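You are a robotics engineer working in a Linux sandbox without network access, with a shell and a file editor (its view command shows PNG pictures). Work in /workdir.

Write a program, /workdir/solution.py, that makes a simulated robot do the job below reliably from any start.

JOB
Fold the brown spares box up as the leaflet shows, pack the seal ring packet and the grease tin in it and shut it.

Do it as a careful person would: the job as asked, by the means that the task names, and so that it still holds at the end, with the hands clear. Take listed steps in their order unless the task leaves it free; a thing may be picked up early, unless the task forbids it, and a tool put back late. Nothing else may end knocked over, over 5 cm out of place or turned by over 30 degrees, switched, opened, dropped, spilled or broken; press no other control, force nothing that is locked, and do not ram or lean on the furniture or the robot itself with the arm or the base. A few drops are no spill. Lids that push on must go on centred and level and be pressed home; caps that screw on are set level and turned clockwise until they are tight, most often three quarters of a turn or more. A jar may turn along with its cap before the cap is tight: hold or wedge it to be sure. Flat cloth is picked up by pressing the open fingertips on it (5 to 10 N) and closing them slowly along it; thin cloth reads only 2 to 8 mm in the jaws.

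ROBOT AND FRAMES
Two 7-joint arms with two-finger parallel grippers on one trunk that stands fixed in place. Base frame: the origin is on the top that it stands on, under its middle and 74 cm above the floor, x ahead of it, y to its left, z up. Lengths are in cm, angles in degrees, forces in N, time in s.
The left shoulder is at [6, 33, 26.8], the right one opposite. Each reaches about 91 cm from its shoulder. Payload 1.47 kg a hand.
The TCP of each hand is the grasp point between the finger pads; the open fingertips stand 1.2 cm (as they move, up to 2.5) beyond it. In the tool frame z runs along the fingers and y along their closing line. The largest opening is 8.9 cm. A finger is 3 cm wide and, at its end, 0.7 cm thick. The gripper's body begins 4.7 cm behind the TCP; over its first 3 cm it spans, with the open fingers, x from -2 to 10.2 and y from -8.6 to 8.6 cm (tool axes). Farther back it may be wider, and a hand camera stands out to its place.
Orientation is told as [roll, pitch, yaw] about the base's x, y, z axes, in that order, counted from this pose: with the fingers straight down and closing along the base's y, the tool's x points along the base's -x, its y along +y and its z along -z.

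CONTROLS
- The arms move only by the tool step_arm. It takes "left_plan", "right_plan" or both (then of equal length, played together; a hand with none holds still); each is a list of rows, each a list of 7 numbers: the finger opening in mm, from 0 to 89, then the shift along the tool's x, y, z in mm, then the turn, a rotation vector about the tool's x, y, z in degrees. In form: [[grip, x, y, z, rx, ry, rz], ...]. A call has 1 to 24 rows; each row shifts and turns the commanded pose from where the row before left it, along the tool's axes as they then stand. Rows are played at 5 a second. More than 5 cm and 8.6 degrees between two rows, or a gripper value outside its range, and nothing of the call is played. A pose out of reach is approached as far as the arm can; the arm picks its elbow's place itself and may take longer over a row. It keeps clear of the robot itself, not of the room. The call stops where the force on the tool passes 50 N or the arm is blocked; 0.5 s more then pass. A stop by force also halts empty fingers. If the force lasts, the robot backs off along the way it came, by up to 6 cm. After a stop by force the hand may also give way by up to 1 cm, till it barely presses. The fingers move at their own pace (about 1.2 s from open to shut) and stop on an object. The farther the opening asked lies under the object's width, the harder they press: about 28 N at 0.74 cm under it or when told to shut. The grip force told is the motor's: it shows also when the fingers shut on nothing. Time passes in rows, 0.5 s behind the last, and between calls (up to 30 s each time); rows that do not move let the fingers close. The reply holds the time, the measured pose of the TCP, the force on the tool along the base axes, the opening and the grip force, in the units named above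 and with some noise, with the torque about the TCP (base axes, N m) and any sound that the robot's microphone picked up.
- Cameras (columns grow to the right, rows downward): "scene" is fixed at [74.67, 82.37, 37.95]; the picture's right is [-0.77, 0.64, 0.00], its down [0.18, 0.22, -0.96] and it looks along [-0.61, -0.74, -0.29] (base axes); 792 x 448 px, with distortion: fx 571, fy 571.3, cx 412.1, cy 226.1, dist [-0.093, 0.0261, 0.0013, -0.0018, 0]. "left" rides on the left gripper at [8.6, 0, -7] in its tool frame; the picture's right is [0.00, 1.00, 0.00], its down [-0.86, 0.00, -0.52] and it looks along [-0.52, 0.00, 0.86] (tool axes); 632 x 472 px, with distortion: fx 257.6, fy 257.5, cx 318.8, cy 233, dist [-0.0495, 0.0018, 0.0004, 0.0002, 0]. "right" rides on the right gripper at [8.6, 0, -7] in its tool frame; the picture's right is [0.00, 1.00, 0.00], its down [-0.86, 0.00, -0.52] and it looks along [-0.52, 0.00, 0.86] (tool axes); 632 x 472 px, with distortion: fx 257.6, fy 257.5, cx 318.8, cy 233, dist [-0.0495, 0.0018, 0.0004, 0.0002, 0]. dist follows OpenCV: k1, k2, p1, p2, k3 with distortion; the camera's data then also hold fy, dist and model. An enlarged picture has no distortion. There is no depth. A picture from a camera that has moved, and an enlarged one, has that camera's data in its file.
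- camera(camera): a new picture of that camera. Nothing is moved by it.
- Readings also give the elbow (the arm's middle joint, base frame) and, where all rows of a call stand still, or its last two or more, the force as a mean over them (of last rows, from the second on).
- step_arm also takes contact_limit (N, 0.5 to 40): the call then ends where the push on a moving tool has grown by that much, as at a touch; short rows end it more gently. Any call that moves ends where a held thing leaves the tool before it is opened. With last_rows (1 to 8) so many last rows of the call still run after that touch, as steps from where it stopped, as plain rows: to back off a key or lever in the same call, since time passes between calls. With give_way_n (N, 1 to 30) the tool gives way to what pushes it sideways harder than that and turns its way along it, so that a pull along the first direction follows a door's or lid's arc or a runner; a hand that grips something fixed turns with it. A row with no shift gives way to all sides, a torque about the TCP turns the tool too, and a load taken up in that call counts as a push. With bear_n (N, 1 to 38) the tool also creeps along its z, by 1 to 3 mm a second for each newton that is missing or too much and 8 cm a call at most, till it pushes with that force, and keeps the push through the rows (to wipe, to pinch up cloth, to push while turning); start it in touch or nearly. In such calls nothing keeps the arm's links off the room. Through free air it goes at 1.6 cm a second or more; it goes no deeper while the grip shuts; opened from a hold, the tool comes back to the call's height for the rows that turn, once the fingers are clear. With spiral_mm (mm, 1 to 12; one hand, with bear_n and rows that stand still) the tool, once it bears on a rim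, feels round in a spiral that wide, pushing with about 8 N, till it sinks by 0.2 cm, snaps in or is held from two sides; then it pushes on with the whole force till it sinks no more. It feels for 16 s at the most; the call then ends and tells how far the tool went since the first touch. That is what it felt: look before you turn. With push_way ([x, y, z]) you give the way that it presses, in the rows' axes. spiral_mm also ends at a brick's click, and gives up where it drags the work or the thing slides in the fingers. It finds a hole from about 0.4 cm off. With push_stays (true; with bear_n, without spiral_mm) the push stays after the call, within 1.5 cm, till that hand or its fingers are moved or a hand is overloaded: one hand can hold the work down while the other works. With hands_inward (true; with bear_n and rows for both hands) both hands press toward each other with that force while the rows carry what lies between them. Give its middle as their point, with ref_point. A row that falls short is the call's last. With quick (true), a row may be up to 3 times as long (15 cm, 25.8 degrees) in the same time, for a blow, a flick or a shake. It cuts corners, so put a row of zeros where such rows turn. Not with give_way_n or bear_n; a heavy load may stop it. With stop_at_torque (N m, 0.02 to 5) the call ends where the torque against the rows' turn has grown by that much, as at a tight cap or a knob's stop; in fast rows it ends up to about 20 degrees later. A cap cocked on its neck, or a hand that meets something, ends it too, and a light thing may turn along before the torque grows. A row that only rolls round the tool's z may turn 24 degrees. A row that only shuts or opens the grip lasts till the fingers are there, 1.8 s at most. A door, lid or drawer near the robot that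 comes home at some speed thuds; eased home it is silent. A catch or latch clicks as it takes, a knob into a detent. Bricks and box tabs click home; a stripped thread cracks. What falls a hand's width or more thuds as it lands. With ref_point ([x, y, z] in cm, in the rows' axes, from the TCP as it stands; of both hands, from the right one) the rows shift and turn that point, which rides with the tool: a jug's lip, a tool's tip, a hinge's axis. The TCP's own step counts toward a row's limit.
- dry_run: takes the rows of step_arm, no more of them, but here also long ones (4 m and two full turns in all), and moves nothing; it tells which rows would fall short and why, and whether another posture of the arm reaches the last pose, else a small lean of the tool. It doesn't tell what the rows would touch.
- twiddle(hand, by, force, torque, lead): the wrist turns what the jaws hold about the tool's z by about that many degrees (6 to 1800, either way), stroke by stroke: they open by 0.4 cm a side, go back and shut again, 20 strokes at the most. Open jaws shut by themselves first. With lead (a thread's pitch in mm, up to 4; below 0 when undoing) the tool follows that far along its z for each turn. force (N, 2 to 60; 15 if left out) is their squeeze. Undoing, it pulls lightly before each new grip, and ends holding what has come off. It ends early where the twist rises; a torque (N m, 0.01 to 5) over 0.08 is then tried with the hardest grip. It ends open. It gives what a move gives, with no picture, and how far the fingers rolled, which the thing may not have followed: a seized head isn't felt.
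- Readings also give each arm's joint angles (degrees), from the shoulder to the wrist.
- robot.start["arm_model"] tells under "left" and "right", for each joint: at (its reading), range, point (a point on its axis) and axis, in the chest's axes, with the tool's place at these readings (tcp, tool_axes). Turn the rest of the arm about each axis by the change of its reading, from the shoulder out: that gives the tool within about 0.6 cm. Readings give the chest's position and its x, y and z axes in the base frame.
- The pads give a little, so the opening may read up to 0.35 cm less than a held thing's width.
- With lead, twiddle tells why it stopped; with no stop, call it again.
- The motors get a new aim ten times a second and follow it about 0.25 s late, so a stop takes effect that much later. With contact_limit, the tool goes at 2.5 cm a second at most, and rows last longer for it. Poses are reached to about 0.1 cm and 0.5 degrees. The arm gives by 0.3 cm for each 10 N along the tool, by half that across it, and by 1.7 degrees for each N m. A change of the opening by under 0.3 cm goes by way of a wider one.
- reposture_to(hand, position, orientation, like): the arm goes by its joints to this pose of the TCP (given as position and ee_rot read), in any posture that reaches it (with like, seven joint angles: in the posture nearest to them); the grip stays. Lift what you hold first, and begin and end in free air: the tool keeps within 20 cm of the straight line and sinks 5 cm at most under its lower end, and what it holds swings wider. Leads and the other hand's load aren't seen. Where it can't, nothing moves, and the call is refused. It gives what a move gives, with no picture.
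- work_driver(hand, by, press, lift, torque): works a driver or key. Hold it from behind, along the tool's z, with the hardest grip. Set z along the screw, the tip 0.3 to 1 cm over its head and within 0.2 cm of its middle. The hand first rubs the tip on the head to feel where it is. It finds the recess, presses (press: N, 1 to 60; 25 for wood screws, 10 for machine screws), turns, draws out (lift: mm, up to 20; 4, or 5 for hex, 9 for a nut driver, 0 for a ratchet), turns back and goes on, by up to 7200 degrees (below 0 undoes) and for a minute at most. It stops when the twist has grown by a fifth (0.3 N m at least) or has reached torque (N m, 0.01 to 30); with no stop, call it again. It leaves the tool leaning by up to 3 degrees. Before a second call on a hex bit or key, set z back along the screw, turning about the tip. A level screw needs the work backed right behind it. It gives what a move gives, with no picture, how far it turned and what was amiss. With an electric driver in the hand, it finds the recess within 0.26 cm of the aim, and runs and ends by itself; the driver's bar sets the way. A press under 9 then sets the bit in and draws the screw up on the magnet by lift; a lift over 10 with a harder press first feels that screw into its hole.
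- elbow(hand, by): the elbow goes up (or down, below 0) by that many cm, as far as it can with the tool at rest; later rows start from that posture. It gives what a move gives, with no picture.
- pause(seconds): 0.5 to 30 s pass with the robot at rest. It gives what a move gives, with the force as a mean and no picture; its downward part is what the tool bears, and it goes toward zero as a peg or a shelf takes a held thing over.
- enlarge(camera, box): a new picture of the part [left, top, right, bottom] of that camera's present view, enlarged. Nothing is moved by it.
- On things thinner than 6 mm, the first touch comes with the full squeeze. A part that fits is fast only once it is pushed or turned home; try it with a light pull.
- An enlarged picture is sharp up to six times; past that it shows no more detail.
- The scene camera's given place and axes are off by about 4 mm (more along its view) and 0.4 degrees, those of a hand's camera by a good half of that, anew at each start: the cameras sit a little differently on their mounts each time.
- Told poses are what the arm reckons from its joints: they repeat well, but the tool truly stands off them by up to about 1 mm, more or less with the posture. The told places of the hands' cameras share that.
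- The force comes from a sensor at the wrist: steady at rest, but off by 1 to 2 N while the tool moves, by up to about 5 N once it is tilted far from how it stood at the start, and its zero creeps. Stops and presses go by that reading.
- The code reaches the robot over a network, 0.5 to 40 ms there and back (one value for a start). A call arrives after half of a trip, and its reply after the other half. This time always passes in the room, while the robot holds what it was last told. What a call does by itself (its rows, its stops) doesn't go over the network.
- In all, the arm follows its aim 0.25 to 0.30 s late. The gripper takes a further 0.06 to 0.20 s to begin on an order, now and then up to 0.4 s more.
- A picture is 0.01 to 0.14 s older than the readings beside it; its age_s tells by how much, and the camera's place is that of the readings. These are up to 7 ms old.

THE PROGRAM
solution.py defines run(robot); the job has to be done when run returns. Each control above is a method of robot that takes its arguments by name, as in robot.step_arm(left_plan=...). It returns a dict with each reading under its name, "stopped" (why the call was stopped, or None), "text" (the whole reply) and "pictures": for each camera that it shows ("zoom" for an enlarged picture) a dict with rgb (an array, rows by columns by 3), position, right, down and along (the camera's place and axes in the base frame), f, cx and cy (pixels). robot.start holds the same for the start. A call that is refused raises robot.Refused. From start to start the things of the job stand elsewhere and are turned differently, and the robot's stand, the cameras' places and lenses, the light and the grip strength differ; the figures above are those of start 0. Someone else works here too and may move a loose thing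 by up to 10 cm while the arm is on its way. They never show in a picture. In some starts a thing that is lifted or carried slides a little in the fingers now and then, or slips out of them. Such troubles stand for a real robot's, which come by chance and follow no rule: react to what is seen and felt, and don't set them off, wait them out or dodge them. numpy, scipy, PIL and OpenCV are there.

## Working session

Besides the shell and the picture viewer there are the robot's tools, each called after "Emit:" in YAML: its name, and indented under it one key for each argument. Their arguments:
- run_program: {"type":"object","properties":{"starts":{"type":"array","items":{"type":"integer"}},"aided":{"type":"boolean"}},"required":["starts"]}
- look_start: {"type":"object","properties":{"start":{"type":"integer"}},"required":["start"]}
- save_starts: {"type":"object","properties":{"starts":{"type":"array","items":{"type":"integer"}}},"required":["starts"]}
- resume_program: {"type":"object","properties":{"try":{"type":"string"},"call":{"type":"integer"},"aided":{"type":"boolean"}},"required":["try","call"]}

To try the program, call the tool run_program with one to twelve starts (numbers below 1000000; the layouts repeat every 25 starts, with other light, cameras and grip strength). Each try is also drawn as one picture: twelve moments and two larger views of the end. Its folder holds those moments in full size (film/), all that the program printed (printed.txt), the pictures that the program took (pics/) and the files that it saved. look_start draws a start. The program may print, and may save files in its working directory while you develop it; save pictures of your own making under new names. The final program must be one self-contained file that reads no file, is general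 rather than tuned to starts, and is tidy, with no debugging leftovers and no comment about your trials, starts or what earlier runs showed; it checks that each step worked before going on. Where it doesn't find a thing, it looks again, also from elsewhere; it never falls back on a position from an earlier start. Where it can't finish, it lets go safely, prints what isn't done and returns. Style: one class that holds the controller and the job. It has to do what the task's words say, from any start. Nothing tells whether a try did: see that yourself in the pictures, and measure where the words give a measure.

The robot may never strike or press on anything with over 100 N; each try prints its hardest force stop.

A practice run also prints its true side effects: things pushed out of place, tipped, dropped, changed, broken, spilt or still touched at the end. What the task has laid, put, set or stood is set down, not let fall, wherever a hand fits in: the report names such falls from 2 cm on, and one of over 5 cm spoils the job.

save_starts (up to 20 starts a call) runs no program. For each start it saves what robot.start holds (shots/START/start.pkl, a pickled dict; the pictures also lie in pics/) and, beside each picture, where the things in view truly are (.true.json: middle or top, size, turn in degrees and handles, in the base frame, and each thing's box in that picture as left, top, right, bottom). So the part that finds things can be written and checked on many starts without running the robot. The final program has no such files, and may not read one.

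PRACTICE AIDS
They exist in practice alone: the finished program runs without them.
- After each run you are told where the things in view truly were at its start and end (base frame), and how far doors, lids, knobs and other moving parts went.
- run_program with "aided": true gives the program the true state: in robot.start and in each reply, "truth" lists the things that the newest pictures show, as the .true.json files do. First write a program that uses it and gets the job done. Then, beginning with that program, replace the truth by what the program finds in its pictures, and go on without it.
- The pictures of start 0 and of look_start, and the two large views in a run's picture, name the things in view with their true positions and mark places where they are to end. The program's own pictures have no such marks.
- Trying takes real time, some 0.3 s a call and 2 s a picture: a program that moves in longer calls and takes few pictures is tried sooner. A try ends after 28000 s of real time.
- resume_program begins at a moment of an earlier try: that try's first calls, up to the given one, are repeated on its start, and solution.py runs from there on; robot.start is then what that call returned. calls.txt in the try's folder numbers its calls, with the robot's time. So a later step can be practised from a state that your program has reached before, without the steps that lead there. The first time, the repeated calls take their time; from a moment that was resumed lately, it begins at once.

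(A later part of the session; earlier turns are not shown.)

```bash
cd /workdir && cat src/b_arm* src/c_mov* src/d_plan*
```

```text
def distance_field(height):
    """For each level and map cell, the distance to what stands on a map of heights."""
    flat = np.array([cv2.distanceTransform((height <= z).astype('u1'), cv2.DIST_L2, 0) for z in LEVELS])
    flat = np.minimum(flat * CELL, 99) ** 2
    return np.sqrt([(flat[:k + 1] + LEVELS[k::-1, None, None] ** 2).min(0) for k in range(len(LEVELS))])


def free_around(field, points):
    return field[(np.clip(np.round(points[..., 2]).astype(int), 0, len(LEVELS) - 1), *cells(points))]


def arm_model(start, hand):
    """An arm's joints in the base frame, and its balls as they lie at the model's readings."""
    model = {key: np.array(value) for key, value in start['arm_model'][hand].items()}
    chest, axes = np.array(start['chest position']), np.array(start['chest axes'])
    arm = SimpleNamespace(at=model['at'], limits=model['range'].T, point=model['point'] @ axes + chest,
                          axis=model['axis'] @ axes / length(model['axis'])[:, None],
                          tcp=model['tcp'] @ axes + chest, R=(model['tool_axes'] @ axes).T)
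    arm.foot = arm.point[0, :2]
    R, t = link_frames(arm, np.zeros((1, 7)))
    centres = LINK_BALLS[:, 1:4] * (1, -np.sign(arm.foot[1]), 1) + np.r_[arm.foot, 0]
    arm.balls = np.einsum('bji,bj->bi', R[0, LINKS], centres - t[0, LINKS])
    return arm


def link_frames(arm, postures):
    """For each posture and link, its turn and shift from the model's readings."""
    angles, skew = (postures - arm.at)[..., None, None], np.cross(np.eye(3), arm.axis[:, None])
    R = np.eye(3) + sin(angles) * skew + (1 - cos(angles)) * (skew @ skew)
    t = arm.point - np.einsum('njab,jb->nja', R, arm.point)
    for j in range(1, 7):
        t[:, j] = t[:, j - 1] + np.einsum('nab,nb->na', R[:, j - 1], t[:, j])
        R[:, j] = R[:, j - 1] @ R[:, j]
    return R, t


def tool_of(arm, frames):
    R, t = frames
    return R[:, 6] @ arm.tcp + t[:, 6], R[:, 6] @ arm.R


def solve(arm, p, R, postures, rounds):
    """The postures nearest to the given ones that bring the tool to p and R, and by how much they miss."""
    for left in range(rounds, -1, -1):
        frames = link_frames(arm, postures)
        tcp, axes = tool_of(arm, frames)
        twist = np.cross(axes, R, axis=-2).sum(-1) / 2
        angle = np.arctan2(length(twist), ((axes * R).sum((1, 2)) - 1) / 2)
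        error = np.c_[(p - tcp) / 30, twist * (angle / (length(twist) + 1e-9))[:, None]]
        if not left:
            return postures, length(error)
        points, pivots = (np.einsum('njab,jb->nja', frames[0], vectors) for vectors in (arm.point, arm.axis))
        rates = np.concatenate([np.cross(pivots, tcp[:, None] - points - frames[1]) / 30, pivots], 2)
        step = rates @ np.linalg.solve(rates.transpose(0, 2, 1) @ rates + 1e-4 * np.eye(6), error[..., None])
        step = np.degrees(step[..., 0])
        postures = np.clip(postures + step / np.maximum(1, abs(step).max(1, keepdims=True) / 25), *arm.limits)


def arm_balls(arm, postures, opening):
    R, t = link_frames(arm, postures)
    tcp, axes = tool_of(arm, (R, t))
    return np.concatenate([np.einsum('nkab,kb->nka', R[:, LINKS], arm.balls) + t[:, LINKS],
                           hand_balls(opening) @ axes.transpose(0, 2, 1) + tcp[:, None]], 1)


def clearance(arm, postures, opening, field, others):
    """Each posture's room: to other balls, to itself (twice), in a field, over the table, behind, to the joints' ends."""
    balls = arm_balls(arm, postures, opening)
    moving, radii, upper = balls[:, MOVING], RADII[MOVING], (balls[:, UPPER_ARM], BERTHS[UPPER_ARM])
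    slack = np.minimum(postures - arm.limits[0], arm.limits[1] - ELBOW_RESERVE - postures)
    return np.c_[gap(moving, radii, others[:, :3], others[:, 3]),
                 gap(balls[:, WRIST], RADII[WRIST], *upper) - 2,
                 gap(balls[:, HAND], RADII[HAND], *upper),
                 (free_around(field, moving) - radii).min(1),
                 (moving[..., 2] - radii)[:, :-4].min(1) + 1,
                 (moving[..., 0] - radii).min(1) + ROOM_BEHIND,
                 slack.min(1) / 4 - .5]


def distinct(groups, postures, merit, most):
    """The indices of the best few postures of each group that differ clearly from one another."""
    chosen = []
    for group in np.unique(groups):
        left = np.flatnonzero(groups == group)
        for _ in range(most):
            if len(left):
                chosen.append(left[merit[left].argmax()])
                left = left[abs(postures[left] - postures[chosen[-1]]).max(1) > 18]
    return np.array(chosen, int)


class BoxPacker:
    """The controller and the job."""

    def __init__(self, robot):
        self.robot, self.reading = robot, robot.start
        self.random = np.random.default_rng(0)
        self.arm = {hand: arm_model(robot.start, hand) for hand in HANDS}
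        self.aim = {hand: self.measured(hand) for hand in HANDS}
        self.zero = {hand: np.zeros(3) for hand in HANDS}   # the force read in free air
        self.mount = {hand: np.zeros(3) for hand in HANDS}  # how far a camera sits off its told place
        self.white = {}                                     # each camera's colour cast
        self.place, self.mirror = np.zeros(3), 1            # of the box: x, y, turn; -1 if the lid lies to the right
        self.angle = dict.fromkeys(PANELS, 0.)
        self.creased = set()                                # the panels whose creases have been set
        self.squared = self.locked = self.carrying = False
        self.clicks = 0
        self.items, self.packed = dict.fromkeys(ITEMS), set()
        self.leaflet = None
        self.table = np.ones(GRID.shape[:2], bool)
        self.unknown = self.table.copy()                    # where something tall may stand
        self.room = self.airspace = None
        self.tried = []                                     # where the hands have begun the present step so far

    # ---- Frames and readings ----

    def frame(self, place):
        return turn(Z, place[2]) * (self.mirror, 1, 1), np.r_[place[:2], 0]

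    def world(self, pose):
        axes, origin = self.frame(self.place)
        return Pose(axes @ pose.p + origin, axes @ pose.R * (1, self.mirror, 1), pose.g)

    def local(self, pose):
        axes, origin = self.frame(self.place)
        return Pose((pose.p - origin) @ axes, axes.T @ pose.R * (1, self.mirror, 1), pose.g)

    def measured(self, hand):
        R = Rotation.from_euler('xyz', self.reading[f'{hand}_ee_rot'], degrees=True).as_matrix() @ DOWN
        return Pose(np.array(self.reading[f'{hand}_position']), R, np.clip(10 * self.reading[f'{hand}_opening'], 0, 89))

    def here(self, hand):
        return self.local(self.aim[hand])

    def force(self, hand):
        return (self.reading[f'{hand}_contact_force'] - self.zero[hand]) @ self.frame(self.place)[0]

    def posture(self, hand):
        return np.array([self.reading[f'{hand}_joint angles']])

    def body(self, hand, posture=None, radii=BERTHS):
        """An arm's balls: (x, y, z, radius)."""
        posture = self.posture(hand) if posture is None else posture
        return np.c_[arm_balls(self.arm[hand], posture, self.aim[hand].g)[0], radii]

    def take_bearings(self):
        """Counts further moves from where the hands really are."""
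        self.aim = {hand: self.measured(hand)._replace(g=self.aim[hand].g) for hand in HANDS}

    # ---- Moving ----

    def play(self, rows, **options):
        """Plays up to 24 rows of poses in the base frame. Returns why the call was stopped, or None."""
        plans = {f'{hand}_plan': [] for hand in rows[0]}
        for row in rows:
            for hand, pose in row.items():
                before, self.aim[hand] = self.aim[hand], pose
                twist = Rotation.from_matrix(before.R.T @ pose.R).as_rotvec(degrees=True)
                plans[f'{hand}_plan'].append(np.r_[pose.g, 10 * (pose.p - before.p) @ before.R, twist].tolist())
        self.reading = self.robot.step_arm(**plans, **options)
        self.clicks += sum(line.count('click') for line in self.reading['text'].splitlines() if 'heard' in line)
        if self.reading['stopped']:
            self.take_bearings()
        return self.reading['stopped']

    def move(self, paths, pace=4.5, **options):
        """Moves the hands in step through their poses, `pace` cm a row. Returns whether a touch ended the move."""
        rows = [self.aim]
        for k in range(max(map(len, paths.values()))):
            legs = {hand: (rows[-1][hand], self.world(path[min(k, len(path) - 1)])) for hand, path in paths.items()}
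            count = max(rows_needed(*leg, pace, 8) for leg in legs.values())
            rows += [dict(zip(legs, poses)) for poses in zip(*(between(*leg, count) for leg in legs.values()))]
        for first in range(1, len(rows), 24):
            stop = self.play(rows[first:first + 24], **options)
            if stop and 'held thing' in stop and not self.carrying:
                rest = rows[min(first + int(re.search(r'\d+', stop)[0]), len(rows) - 1):]
                return self.move({hand: [self.local(row[hand]) for row in rest] for hand in paths}, pace, **options)
            if stop and 'contact_limit' in options and 'held thing' not in stop:
                return True
            if stop:
                raise RuntimeError(stop)
            if any(length(self.measured(hand).p - self.aim[hand].p) > 1 + length(self.force(hand)) / 10 for hand in paths):
                raise RuntimeError('an arm fell short')
        return False

    def grip(self, hand, opening):
        """Opens or shuts the fingers and returns the opening that they reach."""
        self.move({hand: [self.here(hand)._replace(g=opening)]})
        return self.measured(hand).g

    def wait(self, seconds):
        self.reading = self.robot.pause(seconds=seconds)

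    def descend(self, parts, step):
        """Feels the way down to just above the first poses. Returns whether it was clear; if not, it looks again."""
        self.take_bearings()
        touched = self.move({part.hand: [shifted(part.path[0], Z * .6)] for part in parts}, contact_limit=6)
        self.take_bearings()
        self.zero = {hand: np.array(self.reading[f'{hand}_contact_force']) for hand in HANDS}
        if touched:
            self.inspect(step.creases)
        return not touched

    def nudge(self, ways, newtons, stiffness, most):
        """Steps hands along their ways till they push with this force, or have gone `most`. Returns how far they went."""
        went = 0
        for _ in range(6):
            missing = newtons + np.mean([self.force(hand) @ way for hand, way in ways.items()])
            if abs(missing) < 1 or went >= most:
                break
            step = min(missing / stiffness, most - went)
            self.move({hand: [shifted(self.here(hand), way * step)] for hand, way in ways.items()}, .3)
            went += step
        return went

    def press(self, hand, pose, newtons):
        """Sets the fingertips down at a pose and presses straight down there."""
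        self.move({hand: [shifted(pose, Z * -.1)]}, .3)
        for _ in range(5):
            excess = self.force(hand) - Z * newtons
            if abs(excess).max() < 1.8:
                break
            if self.here(hand).p[2] < pose.p[2] - 1.2:
                raise RuntimeError('there is nothing firm under the fingers')
            self.move({hand: [shifted(self.here(hand), excess * (.02, .02, .025))]}, .3)

    def retreat(self):
        """Lets go of what is pinched and lifts the hands into free air, as far as they will go."""
        self.carrying = False
        self.map_room()
        for _ in range(2):
            self.take_bearings()
            with suppress(RuntimeError, self.robot.Refused):
                for hand in HANDS:
                    if self.measured(hand).g > self.aim[hand].g + 1.5:
                        self.grip(hand, min(89, self.measured(hand).g + 22))
                tops = {hand: self.local(self.hover(self.aim[hand])) for hand in HANDS}
                if any(tops[hand].p[2] > self.aim[hand].p[2] + .5 for hand in HANDS):
                    self.move({hand: [tops[hand]] for hand in HANDS}, 2)
                return

    # ---- Planning ----

    def heights(self, without):
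        """A map of the heights of all that stands on the table, but for the box and the named items."""
        feet = np.min([length(GRID - arm.foot) for arm in self.arm.values()], 0)
        items = {name: covered([placed(ITEMS[name], place)]) for name, place in self.items.items() if place is not None}
        doubtful = self.unknown & (feet > 20) & np.all([distance_to(item) > 9 for item in items.values()], 0)
        height = np.maximum(np.where(self.table, 34, 15) * doubtful, 1.5 * (feet < FLANGE))
        for name in items.keys() - set(without):
            height[items[name]] = ITEM_HEIGHT + 1
        if self.leaflet is not None:
            board = covered([placed(LEAFLET, self.leaflet)])
            height[covered([placed(LEAFLET_FOOT, self.leaflet)])] = 1
            height[board] = .5 + LEAFLET_SLOPE * (GRID[board] - self.leaflet[:2]) @ turn(Z, self.leaflet[2])[:2, 1]
            if sin(self.leaflet[2]) < 0:  # the leaflet stands ahead of the robot, so a wall may be behind it
                height[GRID[..., 0] > GRID[self.table][:, 0].max() - 2] = len(LEVELS)
        return height

    def box_points(self, changed=()):
        """Points all over the box as it is folded now, or with some creases changed."""
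        frames = panel_frames({**self.angle, **dict(changed)})
        return np.concatenate([at_height(SAMPLES[name], CARD) @ frames[name][0].T + frames[name][1] for name in PANELS])

    def raised_points(self, creases=()):
        """Points all over the card that stands off the table, now or while the named creases are folded on."""
        points = np.concatenate([self.box_points({name: max(angle, self.angle[name]) for name in creases})
                                 for angle in (20, 55, 90, 130)[:4 if creases else 1]])
        return np.unique(np.r_[points[points[:, 2] > 3 * CARD].round(1), [0 * Z]], axis=0)

    def posts(self):
        """Where the robot stands on the table: (x, y, radius). Flat card slips under these, raised card doesn't."""
        return np.array([(0, 0, POLE_FOOT)] + [(*arm.foot, FLANGE) for arm in self.arm.values()])

    def off_posts(self, points):
        return np.min([length(points[..., :2] - (x, y)) - radius for x, y, radius in self.posts()], 0)

    def map_room(self, without=()):
        """Maps what a working hand has to keep off (room) and what a travelling one has to (airspace)."""
        height, (axes, origin) = self.heights(without), self.frame(self.place)
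        self.room = distance_field(height)
        rocked = [zip(SEESAW, angles) for angles in ((40, 0), (0, 20), (0, 45)) if 'back wall' in self.creased]
        box = np.concatenate([self.box_points(changed) for changed in [(), *rocked]]) @ axes.T + origin
        np.maximum.at(height, cells(box), box[:, 2] + 1)
        self.airspace = distance_field(np.maximum(height, RIM + 1))

    def hover(self, pose):
        """The lowest pose straight above the given one from which the hand is free to travel."""
        balls = hand_balls(pose.g) @ pose.R.T + pose.p + LEVELS[:, None, None] * Z
        free = (free_around(self.airspace, balls) - RADII[HAND]).min(1) > 2.7
        return shifted(pose, Z * free.argmax())

    def candidates(self, hand, ways, seeds=36):
        """The best few postures in which an arm can follow each way, with their room and their balls on the way."""
        arm, fixed = self.arm[hand], np.r_[POLE_BALLS, self.body(OTHER[hand])[COLUMN]]
        paths = [[self.world(pose) for pose in way.path] for way in ways]
        stages = list(zip(*([self.hover(path[0]), *path, self.hover(path[-1])] for path in paths)))
        which = np.repeat(range(len(ways)), seeds)
        q = self.random.uniform(*arm.limits * .8, (len(which), 7))
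        q[::seeds] = self.posture(hand)
        room, track = np.full(len(q), AMPLE), np.zeros((len(q), 0, 8))
        tries = [sum(rows_needed(path[0], pose, 1, 8) == 1 for who, pose in self.tried if who == hand) for path in paths]
        reluctance = .5 * (np.arange(len(ways)) / len(ways) + tries)
        for k, stage in enumerate(stages):
            legs = list(zip(stages[max(0, k - 1)], stage))
            count = max(rows_needed(*leg, 5, 20) for leg in legs)
            for poses in zip(*(between(*leg, count) for leg in legs)):
                p, R, opening = (np.array(values)[which] for values in zip(*poses))
                before, (q, miss) = q, solve(arm, p, R, q, 3 if k else 22)
                room = np.min([room, clearance(arm, q, opening, self.room if k else self.airspace, fixed).min(1),
                               6 - 2000 * miss, 12 - abs(q - before).max(1) / 4 * bool(k)], 0)
            track = np.concatenate([track, np.c_[q, opening][:, None]], 1)
            cost = abs(track[:, 0, :7] - self.posture(hand)).sum(1) / 1000 + reluctance[which]
            keep = distinct(which, q, room - cost, 6 if k == len(stages) - 1 else 14)
            which, q, room, track, cost = (values[keep[room[keep] > -1]] for values in (which, q, room, track, cost))
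        balls = np.stack([arm_balls(arm, stage[:, :7], stage[:, 7]) for stage in track.transpose(1, 0, 2)], 1)
        return [Part(hand, *ways[which[i]], track[i, :1, :7], room[i], cost[i], balls[i]) for i in range(len(q))]

    def plan(self, roles):
        """Shares out two roles among the hands. Returns the least room on the way and a part for each role."""
        pairs = [(a, b) for hand in HANDS if all(roles) for a, b in
                 product(self.candidates(hand, roles[0]), self.candidates(OTHER[hand], roles[1]))
                 if a.key == b.key]
        best, result = -9, (-9, None)
        for a, b in sorted(pairs, key=lambda pair: sum(part.cost for part in pair) - min(part.room for part in pair)):
            if min(a.room, b.room) - a.cost - b.cost <= best:
                break
            stages = np.arange(max(len(a.balls), len(b.balls)) - 1)
            balls_a, balls_b = (part.balls[np.r_[np.minimum(stages, len(part.balls) - 2), -1]] for part in (a, b))
            room = min(a.room, b.room, gap(balls_a, RADII, balls_b, RADII).min() - .5)
            if room - a.cost - b.cost > best:
                best, result = room - a.cost - b.cost, (room, (a, b))
        return result

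    def route(self, hand, start, goal, other, direct):
        """Postures that take an arm from start to goal by straight joint moves while the other one stands at `other`."""
        arm, others, ends = self.arm[hand], np.r_[POLE_BALLS, self.body(OTHER[hand], other)], np.r_[start, goal]
        room = partial(clearance, arm, opening=self.aim[hand].g, field=self.airspace, others=others)
        at_ends, shares = room(ends), np.linspace(0, 1, 22)[:, None]

        def spare(q):
            """The room beyond what is needed. Near an end that is tight itself, less is needed."""
            near_ends = (at_ends - .5 + abs(q[:, None] - ends).max(2, keepdims=True) / 25).min(1)
            return (room(q) - np.minimum(TRAVEL_ROOM, near_ends)).min(1)

        def free(a, b):
            q = (a[:, None] * (1 - shares) + b[:, None] * shares).reshape(-1, 7)
            p = tool_of(arm, link_frames(arm, q))[0].reshape(-1, len(shares), 3)
            straight = length(p - p[:, :1] * (1 - shares) - p[:, -1:] * shares) < 17
            level = p[..., 2] > p[:, [0, -1], 2].min(1, keepdims=True) - 4
            return (straight & level & (spare(q) > 0).reshape(level.shape)).all(1)

        if at_ends[1].min() < -1:
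            return None
        if direct and free(start, goal)[0]:
            return [(hand, goal)]
        trees = [start], [goal]  # the ways that lead out from either end
        for spread in 15, 25, 40, 25, 60, 25, 40, 25, 60, 25:
            a, b = (self.random.choice([way[-1] for way in tree], 2000) for tree in trees)
            stops = self.random.normal(a + (b - a) * self.random.uniform(-.5, 1.5, (len(a), 1)).clip(0, 1), spread)
            p, R = tool_of(arm, link_frames(arm, stops))
            stops = stops[(abs(p - (24, 0, 37)) < (26, 55, 27)).all(1) & (R[:, 2, 2] < 0)]
            stops = stops[spare(stops) > .5][:80]
            for tree in trees:
                tips = np.array([way[-1] for way in tree])
                nearest = (abs(stops[:, None] - tips).max(2) + [25 * len(way) for way in tree]).argmin(1)
                tree += [np.r_[tree[nearest[k]], [stops[k]]] for k in np.flatnonzero(free(tips[nearest], stops))]
            pairs = sorted(product(*trees), key=lambda pair: abs(pair[0][-1] - pair[1][-1]).max())[:100]
            joined = free(*np.array([(a[-1], b[-1]) for a, b in pairs]).transpose(1, 0, 2))
            ways = [np.r_[a, b[::-1]] for (a, b), fits in zip(pairs, joined) if fits and len(a) + len(b) > 2]
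            if ways:
                way = min(ways, key=lambda way: np.sqrt(abs(np.diff(way, axis=0)).max(1)).sum())
                return [(hand, posture) for posture in way[1:, None]]
        return None

    def itinerary(self, goals, direct):
        """The joint moves that bring both arms to their goals, one after the other; one may first have to make way."""
        orders = goals, goals[::-1]
        aside = ([(part.hand, part.posture), *order] for order in orders for part in
                 sorted(self.candidates(order[1][0], self.idle()), key=lambda part: part.cost - part.room)[:8:2])
        for order in chain(orders, aside):
            now, moves = {hand: self.posture(hand) for hand in HANDS}, []
            for hand, goal in order:
                leg = self.route(hand, now[hand], goal, now[OTHER[hand]], direct)
                if leg is None:
                    break
                now[hand], moves = goal, moves + leg
            else:
                return moves
        return []

    def travel(self, parts, direct):
        """Brings the arms into the parts' postures. Returns whether they got there."""
        if any(abs(self.aim[part.hand].g - part.path[0].g) > 3 for part in parts):
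            self.move({part.hand: [self.here(part.hand)._replace(g=part.path[0].g)] for part in parts})
        for hand, posture in self.itinerary([(part.hand, part.posture) for part in parts], direct):
            if abs(self.posture(hand) - posture).max() > 1:
                (p,), (R,) = tool_of(self.arm[hand], link_frames(self.arm[hand], posture))
                orientation = Rotation.from_matrix(R @ DOWN).as_euler('xyz', degrees=True)
                with suppress(self.robot.Refused):
                    self.reading = self.robot.reposture_to(hand=hand, position=p.tolist(), like=posture[0].tolist(),
                                                           orientation=orientation.tolist())
                self.take_bearings()
            if abs(self.posture(hand) - posture).max() > 12:
                return False
        return all(abs(self.posture(part.hand) - part.posture).max() <= 12 for part in parts)

    def engage(self, roles, parts=None):
        """Brings both hands to hover over the beginnings of their roles, and returns their parts."""
        for attempt in range(6):
            if attempt or parts is None:
                parts = self.plan(roles)[1]
            self.tried += [(part.hand, self.world(part.path[0])) for part in parts or ()]
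            if parts and self.travel(sorted(parts, key=lambda part: part.hand, reverse=attempt % 2), attempt < 2):
                return parts
        raise RuntimeError('the arms find no way there')

    def idle(self):
        """The role of a hand that keeps out of the way."""
        return [Way(None, [self.local(tool(np.array([27, y, 32]), yaw, opening=89))])
                for yaw in (180, 0, 90, -90) for y in (32, -32)]
```

```bash
cd /workdir && cat src/f_fold*
```

```text
    # ---- Folding ----
    # Each action first yields the ways in which its two roles can be played. It is resumed with the parts chosen, once
    # the hands stand just above their first poses.

    def holders(self, middle, *creases):
        """The role of pressing the box down near a point of its middle line, while these creases are folded."""
        spots = ((0, 3, 0, 10), (0, 5, 0, 10), (0, 0, 0, 0), (0, 3, 15, 10), (2, 3, 25, 0), (0, 0, 15, 10), (0, 3, 0, 20),
                 (1, 5, 20, 22), (-2, 4, -10, 10))
        poses = [standing(tool(np.array([u, middle + e * v, CARD]), yaw, (lean_u, e * lean_v)))
                 for u, v, lean_u, lean_v in spots for e in (1, -1) for yaw in (e * 90, 0 if u >= 0 else 180)]
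        card = self.raised_points(creases)
        return [Way(None, [pose]) for pose in poses if self.over_table(pose) and
                (not creases or gap(hand_balls(0)[:-2] @ pose.R.T + pose.p, RADII[HAND][:-2], card, 0) > .4)]

    def over_table(self, pose):
        tips = self.world(shifted(pose, pose.R[:, 2] * tip_length(pose.g))).p
        return self.table[cells(tips[:2] + ring(2, 4))].all()

    def pinches(self, names, places, leans):
        """Pairs of poses with the open fingers astride a raised panel: as it leans now, and as it stands upright."""
        for name, lean, v, yaw in product(names, leans, places, (90, -90)):
            yield [tool(PANELS[name].out * (PANELS[name].hinge + overhang / 2) + (0, v, 1.3), yaw, (0, lean),
                        32 + 10 * abs(overhang)) for overhang in (WIDTH[name] * cos(self.angle[name]), 0)]

    def pinch(self, part):
        self.move({part.hand: part.path[:2]}, .6)
        if not 1.2 < self.grip(part.hand, 0) < 8:
            raise RuntimeError('the fingers missed the card')

    def raise_pair(self, names):
        """Squeezes two opposite edges till both creases give, then pushes each panel upright against the other hand."""
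        def go(pairs, *path):
            self.move({part.hand: [pusher(name, part.style, *spot) for spot in path] for name, part in pairs}, .4)

        width, flat = WIDTH[names[0]], [name for name in names if self.angle[name] < 15]
        beside, wide = (width * cos(min(map(self.angle.get, names))) + 1, -.1, 6), (width + 2.8, 0, 10)
        stages = beside, *[wide] * bool(flat), (width - .4, 0), (0, 3), (width - .4, .3)
        pairs = list(zip(names, (yield [[Way(style, [pusher(name, style, *spot) for spot in stages], style[0])
                                         for style in pusher_styles(name)] for name in names])))
        go(pairs, beside)
        if flat:
            together = {part.hand: -PANELS[name].out for name, part in pairs}
            radius = beside[0] - self.nudge(together, 28 if len(flat) == 2 else 36, 19, 8 - 2.2 * len(flat))
            go([pair for pair in pairs if pair[0] in flat], (radius, 1, 4), (radius - .2, width * .46))
            self.wait(2)
            go(pairs, (wide[0], width * .46, wide[2]), wide, (width - .4, 0))
        for name, part in sorted(pairs, key=lambda pair: -self.angle[pair[0]]):
            arc = [(width * cos(a) - np.interp(a, (20, 50, 90), (1.2, .8, -.1)), max(0, width * sin(a) - 1.2))
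                   for a in np.linspace(np.clip(self.angle[name], 14, 60), 90, 14)]
            go([(name, part)], *arc, (.15, .1))
        self.wait(5)
        go(pairs, stages[-1])
        self.angle.update({name: 86 if name in self.creased else 50 for name in names})

    def overfold(self, name, angle):
        """Bends a raised panel well past upright, so that it springs back to about upright."""
        radius = WIDTH[name] * .755

        def path(style):
            approach = [pusher(name, style, r, z) for r, z in ((5.5, 1.5), (3, 2), (1.2, radius - .6))]
            return approach + bending(name, style, radius, angle)

        part, holder = yield [[Way(style, path(style)[::3]) for style in pusher_styles(name)],
                              self.holders(24.5 * (name in WINGS), name)]
        self.press(holder.hand, holder.path[0], 17)
        self.crease(name, angle, part.hand, path(part.style), 6)

    def crease(self, name, angle, hand, path, seconds):
        """Bends a panel along a path to an angle, holds it so that the crease sets, and eases off again."""
        self.move({hand: path}, 1)
        self.wait(seconds)
        self.move({hand: path[:-9:-1]})
        self.angle[name] = SET_SHARE * angle
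        self.creased.add(name)

    def fold_ear(self, name, angle):
        """Sweeps an ear round its upright crease into the box."""
        (s, e), wall = np.sign(PANELS[name].outline[0]), self.angle[PANELS[name].parent]
        up, out = np.array([(s * cos(wall), 0, sin(wall)), (s * sin(wall), 0, -cos(wall))])

        def pose(style, a):
            lean, follow, yaw = style
            along, behind = e * cos(a) * Y - sin(a) * out, e * sin(a) * Y + cos(a) * out
            on_ear = tool((s * 9.15, e * 9.3, .15) + 3.2 * up + 4.3 * along, yaw + follow * s * e * a, lean)
            beside = shifted(on_ear, 1.9 * on_ear.R[:, 2] + behind * (abs(behind @ on_ear.R) @ (1.5, .9, 1.9)))
            return shifted(beside, Z * max(0, standing(tool(Z * .7, yaw, lean)).p[2] - beside.p[2]))

        sweep = np.linspace(self.angle[name] - np.clip(self.angle[name], 0, 17) - 30, angle, 13)
        styles = product(((0, 0), (12 + 4 * s, 0), (8 + 4 * s, 12 * e)), (0, .5), range(0, 360, 45))
        part, holder = yield [[Way(style, [pose(style, a) for a in sweep[::3]]) for style in styles], self.holders(0, name)]
        self.press(holder.hand, holder.path[0], 13)
        self.crease(name, angle, part.hand, [pose(part.style, a) for a in sweep], 3)

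    def square_sides(self):
        """Holds each side upright for a while, since folding the ears has made them sag."""
        for part in (yield [[Way(None, [astride] * 2) for astride, _ in self.pinches([name], (0, 3, -3, 6, -6), (0, 10, -10))]
                            for name in SIDES]):
            self.pinch(part)
            self.wait(4)
            self.grip(part.hand, part.path[0].g)
        self.angle.update(dict.fromkeys(SIDES, 86))
        self.squared = True

    def raise_end(self, name, width, part, holder):
        """Turns up an end of the blank: one hand lifts the box a little, and lowers it as the other pushes on the edge."""
        self.pinch(holder)
        grasp = self.here(holder.hand)
        self.move({holder.hand: [shifted(grasp, 2 * Z)], part.hand: part.path[:1]}, 1)
        self.move({part.hand: [pusher(name, part.style[0], width, .15)]}, .4)
        if self.nudge({part.hand: -PANELS[name].out}, 5.5, 9, 1.6) > 1.5:
            raise RuntimeError('the edge of the card was not felt')
        arc = [pusher(name, part.style[0], width * cos(a) - np.interp(a, (30, 90), (.6, 0)),
                      width * sin(a) + np.interp(a, (0, 25), (.2, -1.4))) for a in range(5, 91, 5)]
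        self.move({part.hand: arc, holder.hand: [shifted(grasp, z * Z) for z in np.linspace(1.6, 0, 5)]})

    def roll_front(self):
        """Raises the front wall, rolls it over the ears and pinches the inner wall down against it."""
        def over(style):
            arc = [(a, 1.9) for a in range(90, 171, 10)] + [(173, 2), (180, 4.3)]
            return [pusher('front wall', (np.interp(a, (125, 180), (style[0], 0)), *style[1:]), r * cos(a), RIM + r * sin(a))
                    for a, r in arc]

        def astride(yaw, lean, inside, opening, z):
            return standing(tool(np.array([0, inside - 9.8 - opening / 20, z]), yaw, (lean, 0), opening))

        ways = []
        for lean, along, yaw, spun in product((0, 15), (5, -5), (0, 180), (0, 180)):
            style, jaws = (along, yaw, lean), partial(astride, spun, lean)
            path = [pusher('front wall', style, 12.2, .15), *over(style)[-2:], jaws(4, 0, 5.6), jaws(4, 60, 5.6), jaws(.5, 0, .7)]
            ways.append(Way((style, jaws), path, np.sign(along)))
        grasps = [Way(None, [*poses, tool(np.array([0, 18, CARD]), heading(poses[0].R[:, 0]))], np.sign(poses[0].p[0]))
                  for poses in self.pinches(SIDES, (4, 6, 2), (0, 15))]
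        part, holder = yield [ways, [grasp for grasp in grasps if self.over_table(grasp.path[-1])]]
        hand, (style, jaws), (beside, _, on_lid) = part.hand, part.style, holder.path
        if self.angle['front wall'] < 15:
            self.raise_end('front wall', 11.2, part, holder)
            path = over(style)[:-2]
        else:
            self.pinch(holder)
            edge = (4, 2.5), (.15, 4.1), (.1, 5.9), (-.6, 6.1), (-1.9, 5.9)
            path = [pusher('front wall', (0, *style[1:]), r, z) for r, z in edge]
        self.angle.update(zip(FRONT, (50, 45, 15)))
        for pose in path: self.move({hand: [pose]}, 1)
        self.nudge({hand: -Z}, 25, 30, 1)
        print('height', self.measured(hand).p[2] - over(style)[-1].p[2])
        self.wait(3)
        self.move({hand: over(style)[-2:]}, 1)
        self.grip(holder.hand, beside.g)
        self.move({holder.hand: [beside, shifted(beside, 6 * Z), shifted(on_lid, 7 * Z), shifted(on_lid, Z)]}, 2)
        self.press(holder.hand, on_lid, 15)
        self.move({hand: [jaws(4, opening, 5.6) for opening in range(0, 61, 6)]})
        self.clicks = 0
        for stage in (3.8, 55, 4.2), (3.6, 47, 3.7), (3.4, 39, 3.2), (3.4, 35, 2), (3, 35, .7), (2, 20, .7), (.5, 0, .7):
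            self.move({hand: [jaws(*stage)]}, .4)
            if self.force(hand)[2] > 20:
                raise RuntimeError('an ear is in the way')
        for _ in range(3):
            if 5 < self.grip(hand, 0) < 11:
                break
            self.grip(hand, self.measured(hand).g + 4)
        else:
            raise RuntimeError('the front wall is not doubled up')
        self.wait(2)
        self.angle.update(dict.fromkeys(SIDES + FRONT + FRONT_EARS, 90))

    def lock_front(self):
        """Presses on the rolled wall till both its tabs have clicked into the base."""
        ways = [Way(yaw, [tool(np.array([u, -9.2, 5.9]), yaw) for u in (0, -4, 4)]) for yaw in (0, 180, 90, -90)]
        part, _ = yield [ways, self.idle()]
        for pose in filter(self.over_table, part.path):
            self.move({part.hand: [shifted(pose, Z * .6), pose]}, .5)
            self.nudge({part.hand: -Z}, 15, 30, 1.2)
            self.move({part.hand: [shifted(pose, Z * .6)]}, .5)
            if self.clicks >= 2:
                break
        self.locked = self.clicks > 0

    def swing(self, hand, poses, newtons):
        """Swings the tray or the lid round the back crease, by friction: the fingers keep pushing toward the crease."""
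        depth, path = 0, []
        for pose in poses:
            inward = (BACK_CREASE - pose.p) * (0, 1, 1)
            inward /= length(inward)
            self.move({hand: [shifted(pose, inward * depth)]}, 1)
            depth += self.nudge({hand: inward}, newtons, 30, .6 if path else 2)
            path.append(self.here(hand))
            if depth > 2.8:
                raise RuntimeError('the card does not follow')
        return path

    def raise_back(self):
        """Folds the back wall square to the base, by holding it down and tipping the tray up against it and back."""
        def pose(style, a, depth=0):
            corner = BACK_CREASE + turn(X, -a) @ (0, depth - 19.45, 3.2)
            return tool(corner + Z * max(0, 3 * sin(a - 75)), style[1], (style[0], -15), leading=Y)

        first = self.angle['base'] + self.angle['back wall']
        ways = [Way(style, [pose(style, first, -1.2), pose(style, 45), pose(style, 90), pose(style, 30)])
                for style in product((0, 12, 25), (-90, 90))]
        holders = [Way(None, [standing(tool(np.array([0, 12.4, CARD]), yaw, (lean, 26)))])
                   for lean in (0, 10) for yaw in (90, 45, 135, 0)]
        part, holder = yield [ways, holders]
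        self.press(holder.hand, holder.path[0], 16)
        self.creased -= set(BACK_EARS)  # if they stand in the way, they are folded again
        path = self.swing(part.hand, [pose(part.style, a) for a in np.linspace(first, 90, 13)], 5)
        self.creased |= {'back wall', *BACK_EARS}
        self.wait(2)
        self.move({part.hand: path[::-1]}, 1)
        self.wait(5)
        self.move({part.hand: part.path[:1]}, 1)

    def lay_open(self):
        """Presses the tray and the lid down, till both stay on the table."""
        for part in (yield [self.holders(0), self.holders(24.5)]):
            self.press(part.hand, part.path[0], 6)
        self.wait(6)
        self.angle.update(dict.fromkeys(SEESAW, 0))

    def fold_flap(self, name, angle):
        """Folds the flap to a little short of square: it then bears on the front wall and keeps the lid shut."""
        width = WIDTH[name]
        ways = [Way([style], [pusher(name, style, width + 1, .15), bending(name, style, 3.3, angle)[-1]],
                    np.sign(style[0])) for lean in (0, 15, -15) for style in product((5, -5, 3, -3), (0, 180), [lean])]
        part, holder = yield [ways, [Way(None, poses, np.sign(poses[0].p[0]))
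                                     for poses in self.pinches(WINGS, (24, 22, 20.5), (0, -15))]]
        if self.angle[name] < 25:
            self.raise_end(name, width, part, holder)
        else:
            self.pinch(holder)
        approach = pusher(name, part.style[0], 2, 2)
        self.crease(name, angle, part.hand, [approach] + bending(name, part.style[0], 3.3, angle), 4)

    def shut(self):
        """Swings the lid over while the other hand backs the box, then guides the flap in behind the front wall."""
        def ridge(style, a):
            return pusher('back wall', style, 23.8 * cos(a) + .15, max(0, 23.8 * sin(a) - 2.8))

        def lid(style, a, r):
            return pusher('back wall', style, .15 * sin(a) - r * cos(a), RIM + r * sin(a) + .15 * cos(a))

        def guide(style, v, z):
            return pusher('front wall', style, -9.65 - v, z, inward=-20)

        first = np.clip(self.angle['back wall'] + self.angle['lid'] * .77 - 3, 6, 90)
        styles = [(along, 0, lean) for lean in (0, 12, 28) for along in (0, 3)]
        ways = [Way(style, [shifted(ridge(style, first), Y * 2.5), ridge(style, 90), lid(style, 50, 16.5), lid(style, 8, 6),
                            lid(style, 0, 15)]) for style in styles[:4]]
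        guides = [Way(style, [guide(style, v, z) for v, z in ((-11, 4.3), (-9.9, 4.3), (-9.9, 4.3), (-8, 6.9), (-19, 9))])
                  for style in styles]
        part, backer = yield [ways, guides]
        style = part.style
        self.move({backer.hand: backer.path[:2], part.hand: part.path[:1]})
        self.swing(part.hand, [ridge(style, a) for a in np.arange(first, 32, 5)], 7)
        up = [ridge(style, a) for a in np.linspace(max(first, 40), 90, 7)]
        over = [lid(style, a, np.interp(a, (22, 48, 65, 85), (6, 16.5, 16.5, 15.5))) for a in np.linspace(85, 22, 16)]
        self.angle.update({'back wall': 55, 'lid': 30})
        if self.move({part.hand: up + over}, contact_limit=15):
            self.creased -= set(WINGS)
            raise RuntimeError('a wing does not go in')
        self.move({backer.hand: [guide(backer.style, v, z) for v, z in ((-12, 4.3), (-12, 6.9), (-8, 6.9))]}, .6)
        self.move({part.hand: [lid(style, 8, 6)]}, .15)
        self.move({backer.hand: [guide(backer.style, -10, 7), backer.path[-1]]}, 1)
        self.move({part.hand: [lid(style, 1, 6)]}, .15)
        if self.force(part.hand)[2] > 12:
            raise RuntimeError('the lid does not go down')
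        self.move({part.hand: [lid(style, 10, 6), lid(style, 7, 15), part.path[-1]]}, .6)
        self.nudge({part.hand: -Z}, 4, 12, .6)
        self.wait(6)
        self.angle.update({'back wall': 89, 'lid': 91, 'flap': 89})
```

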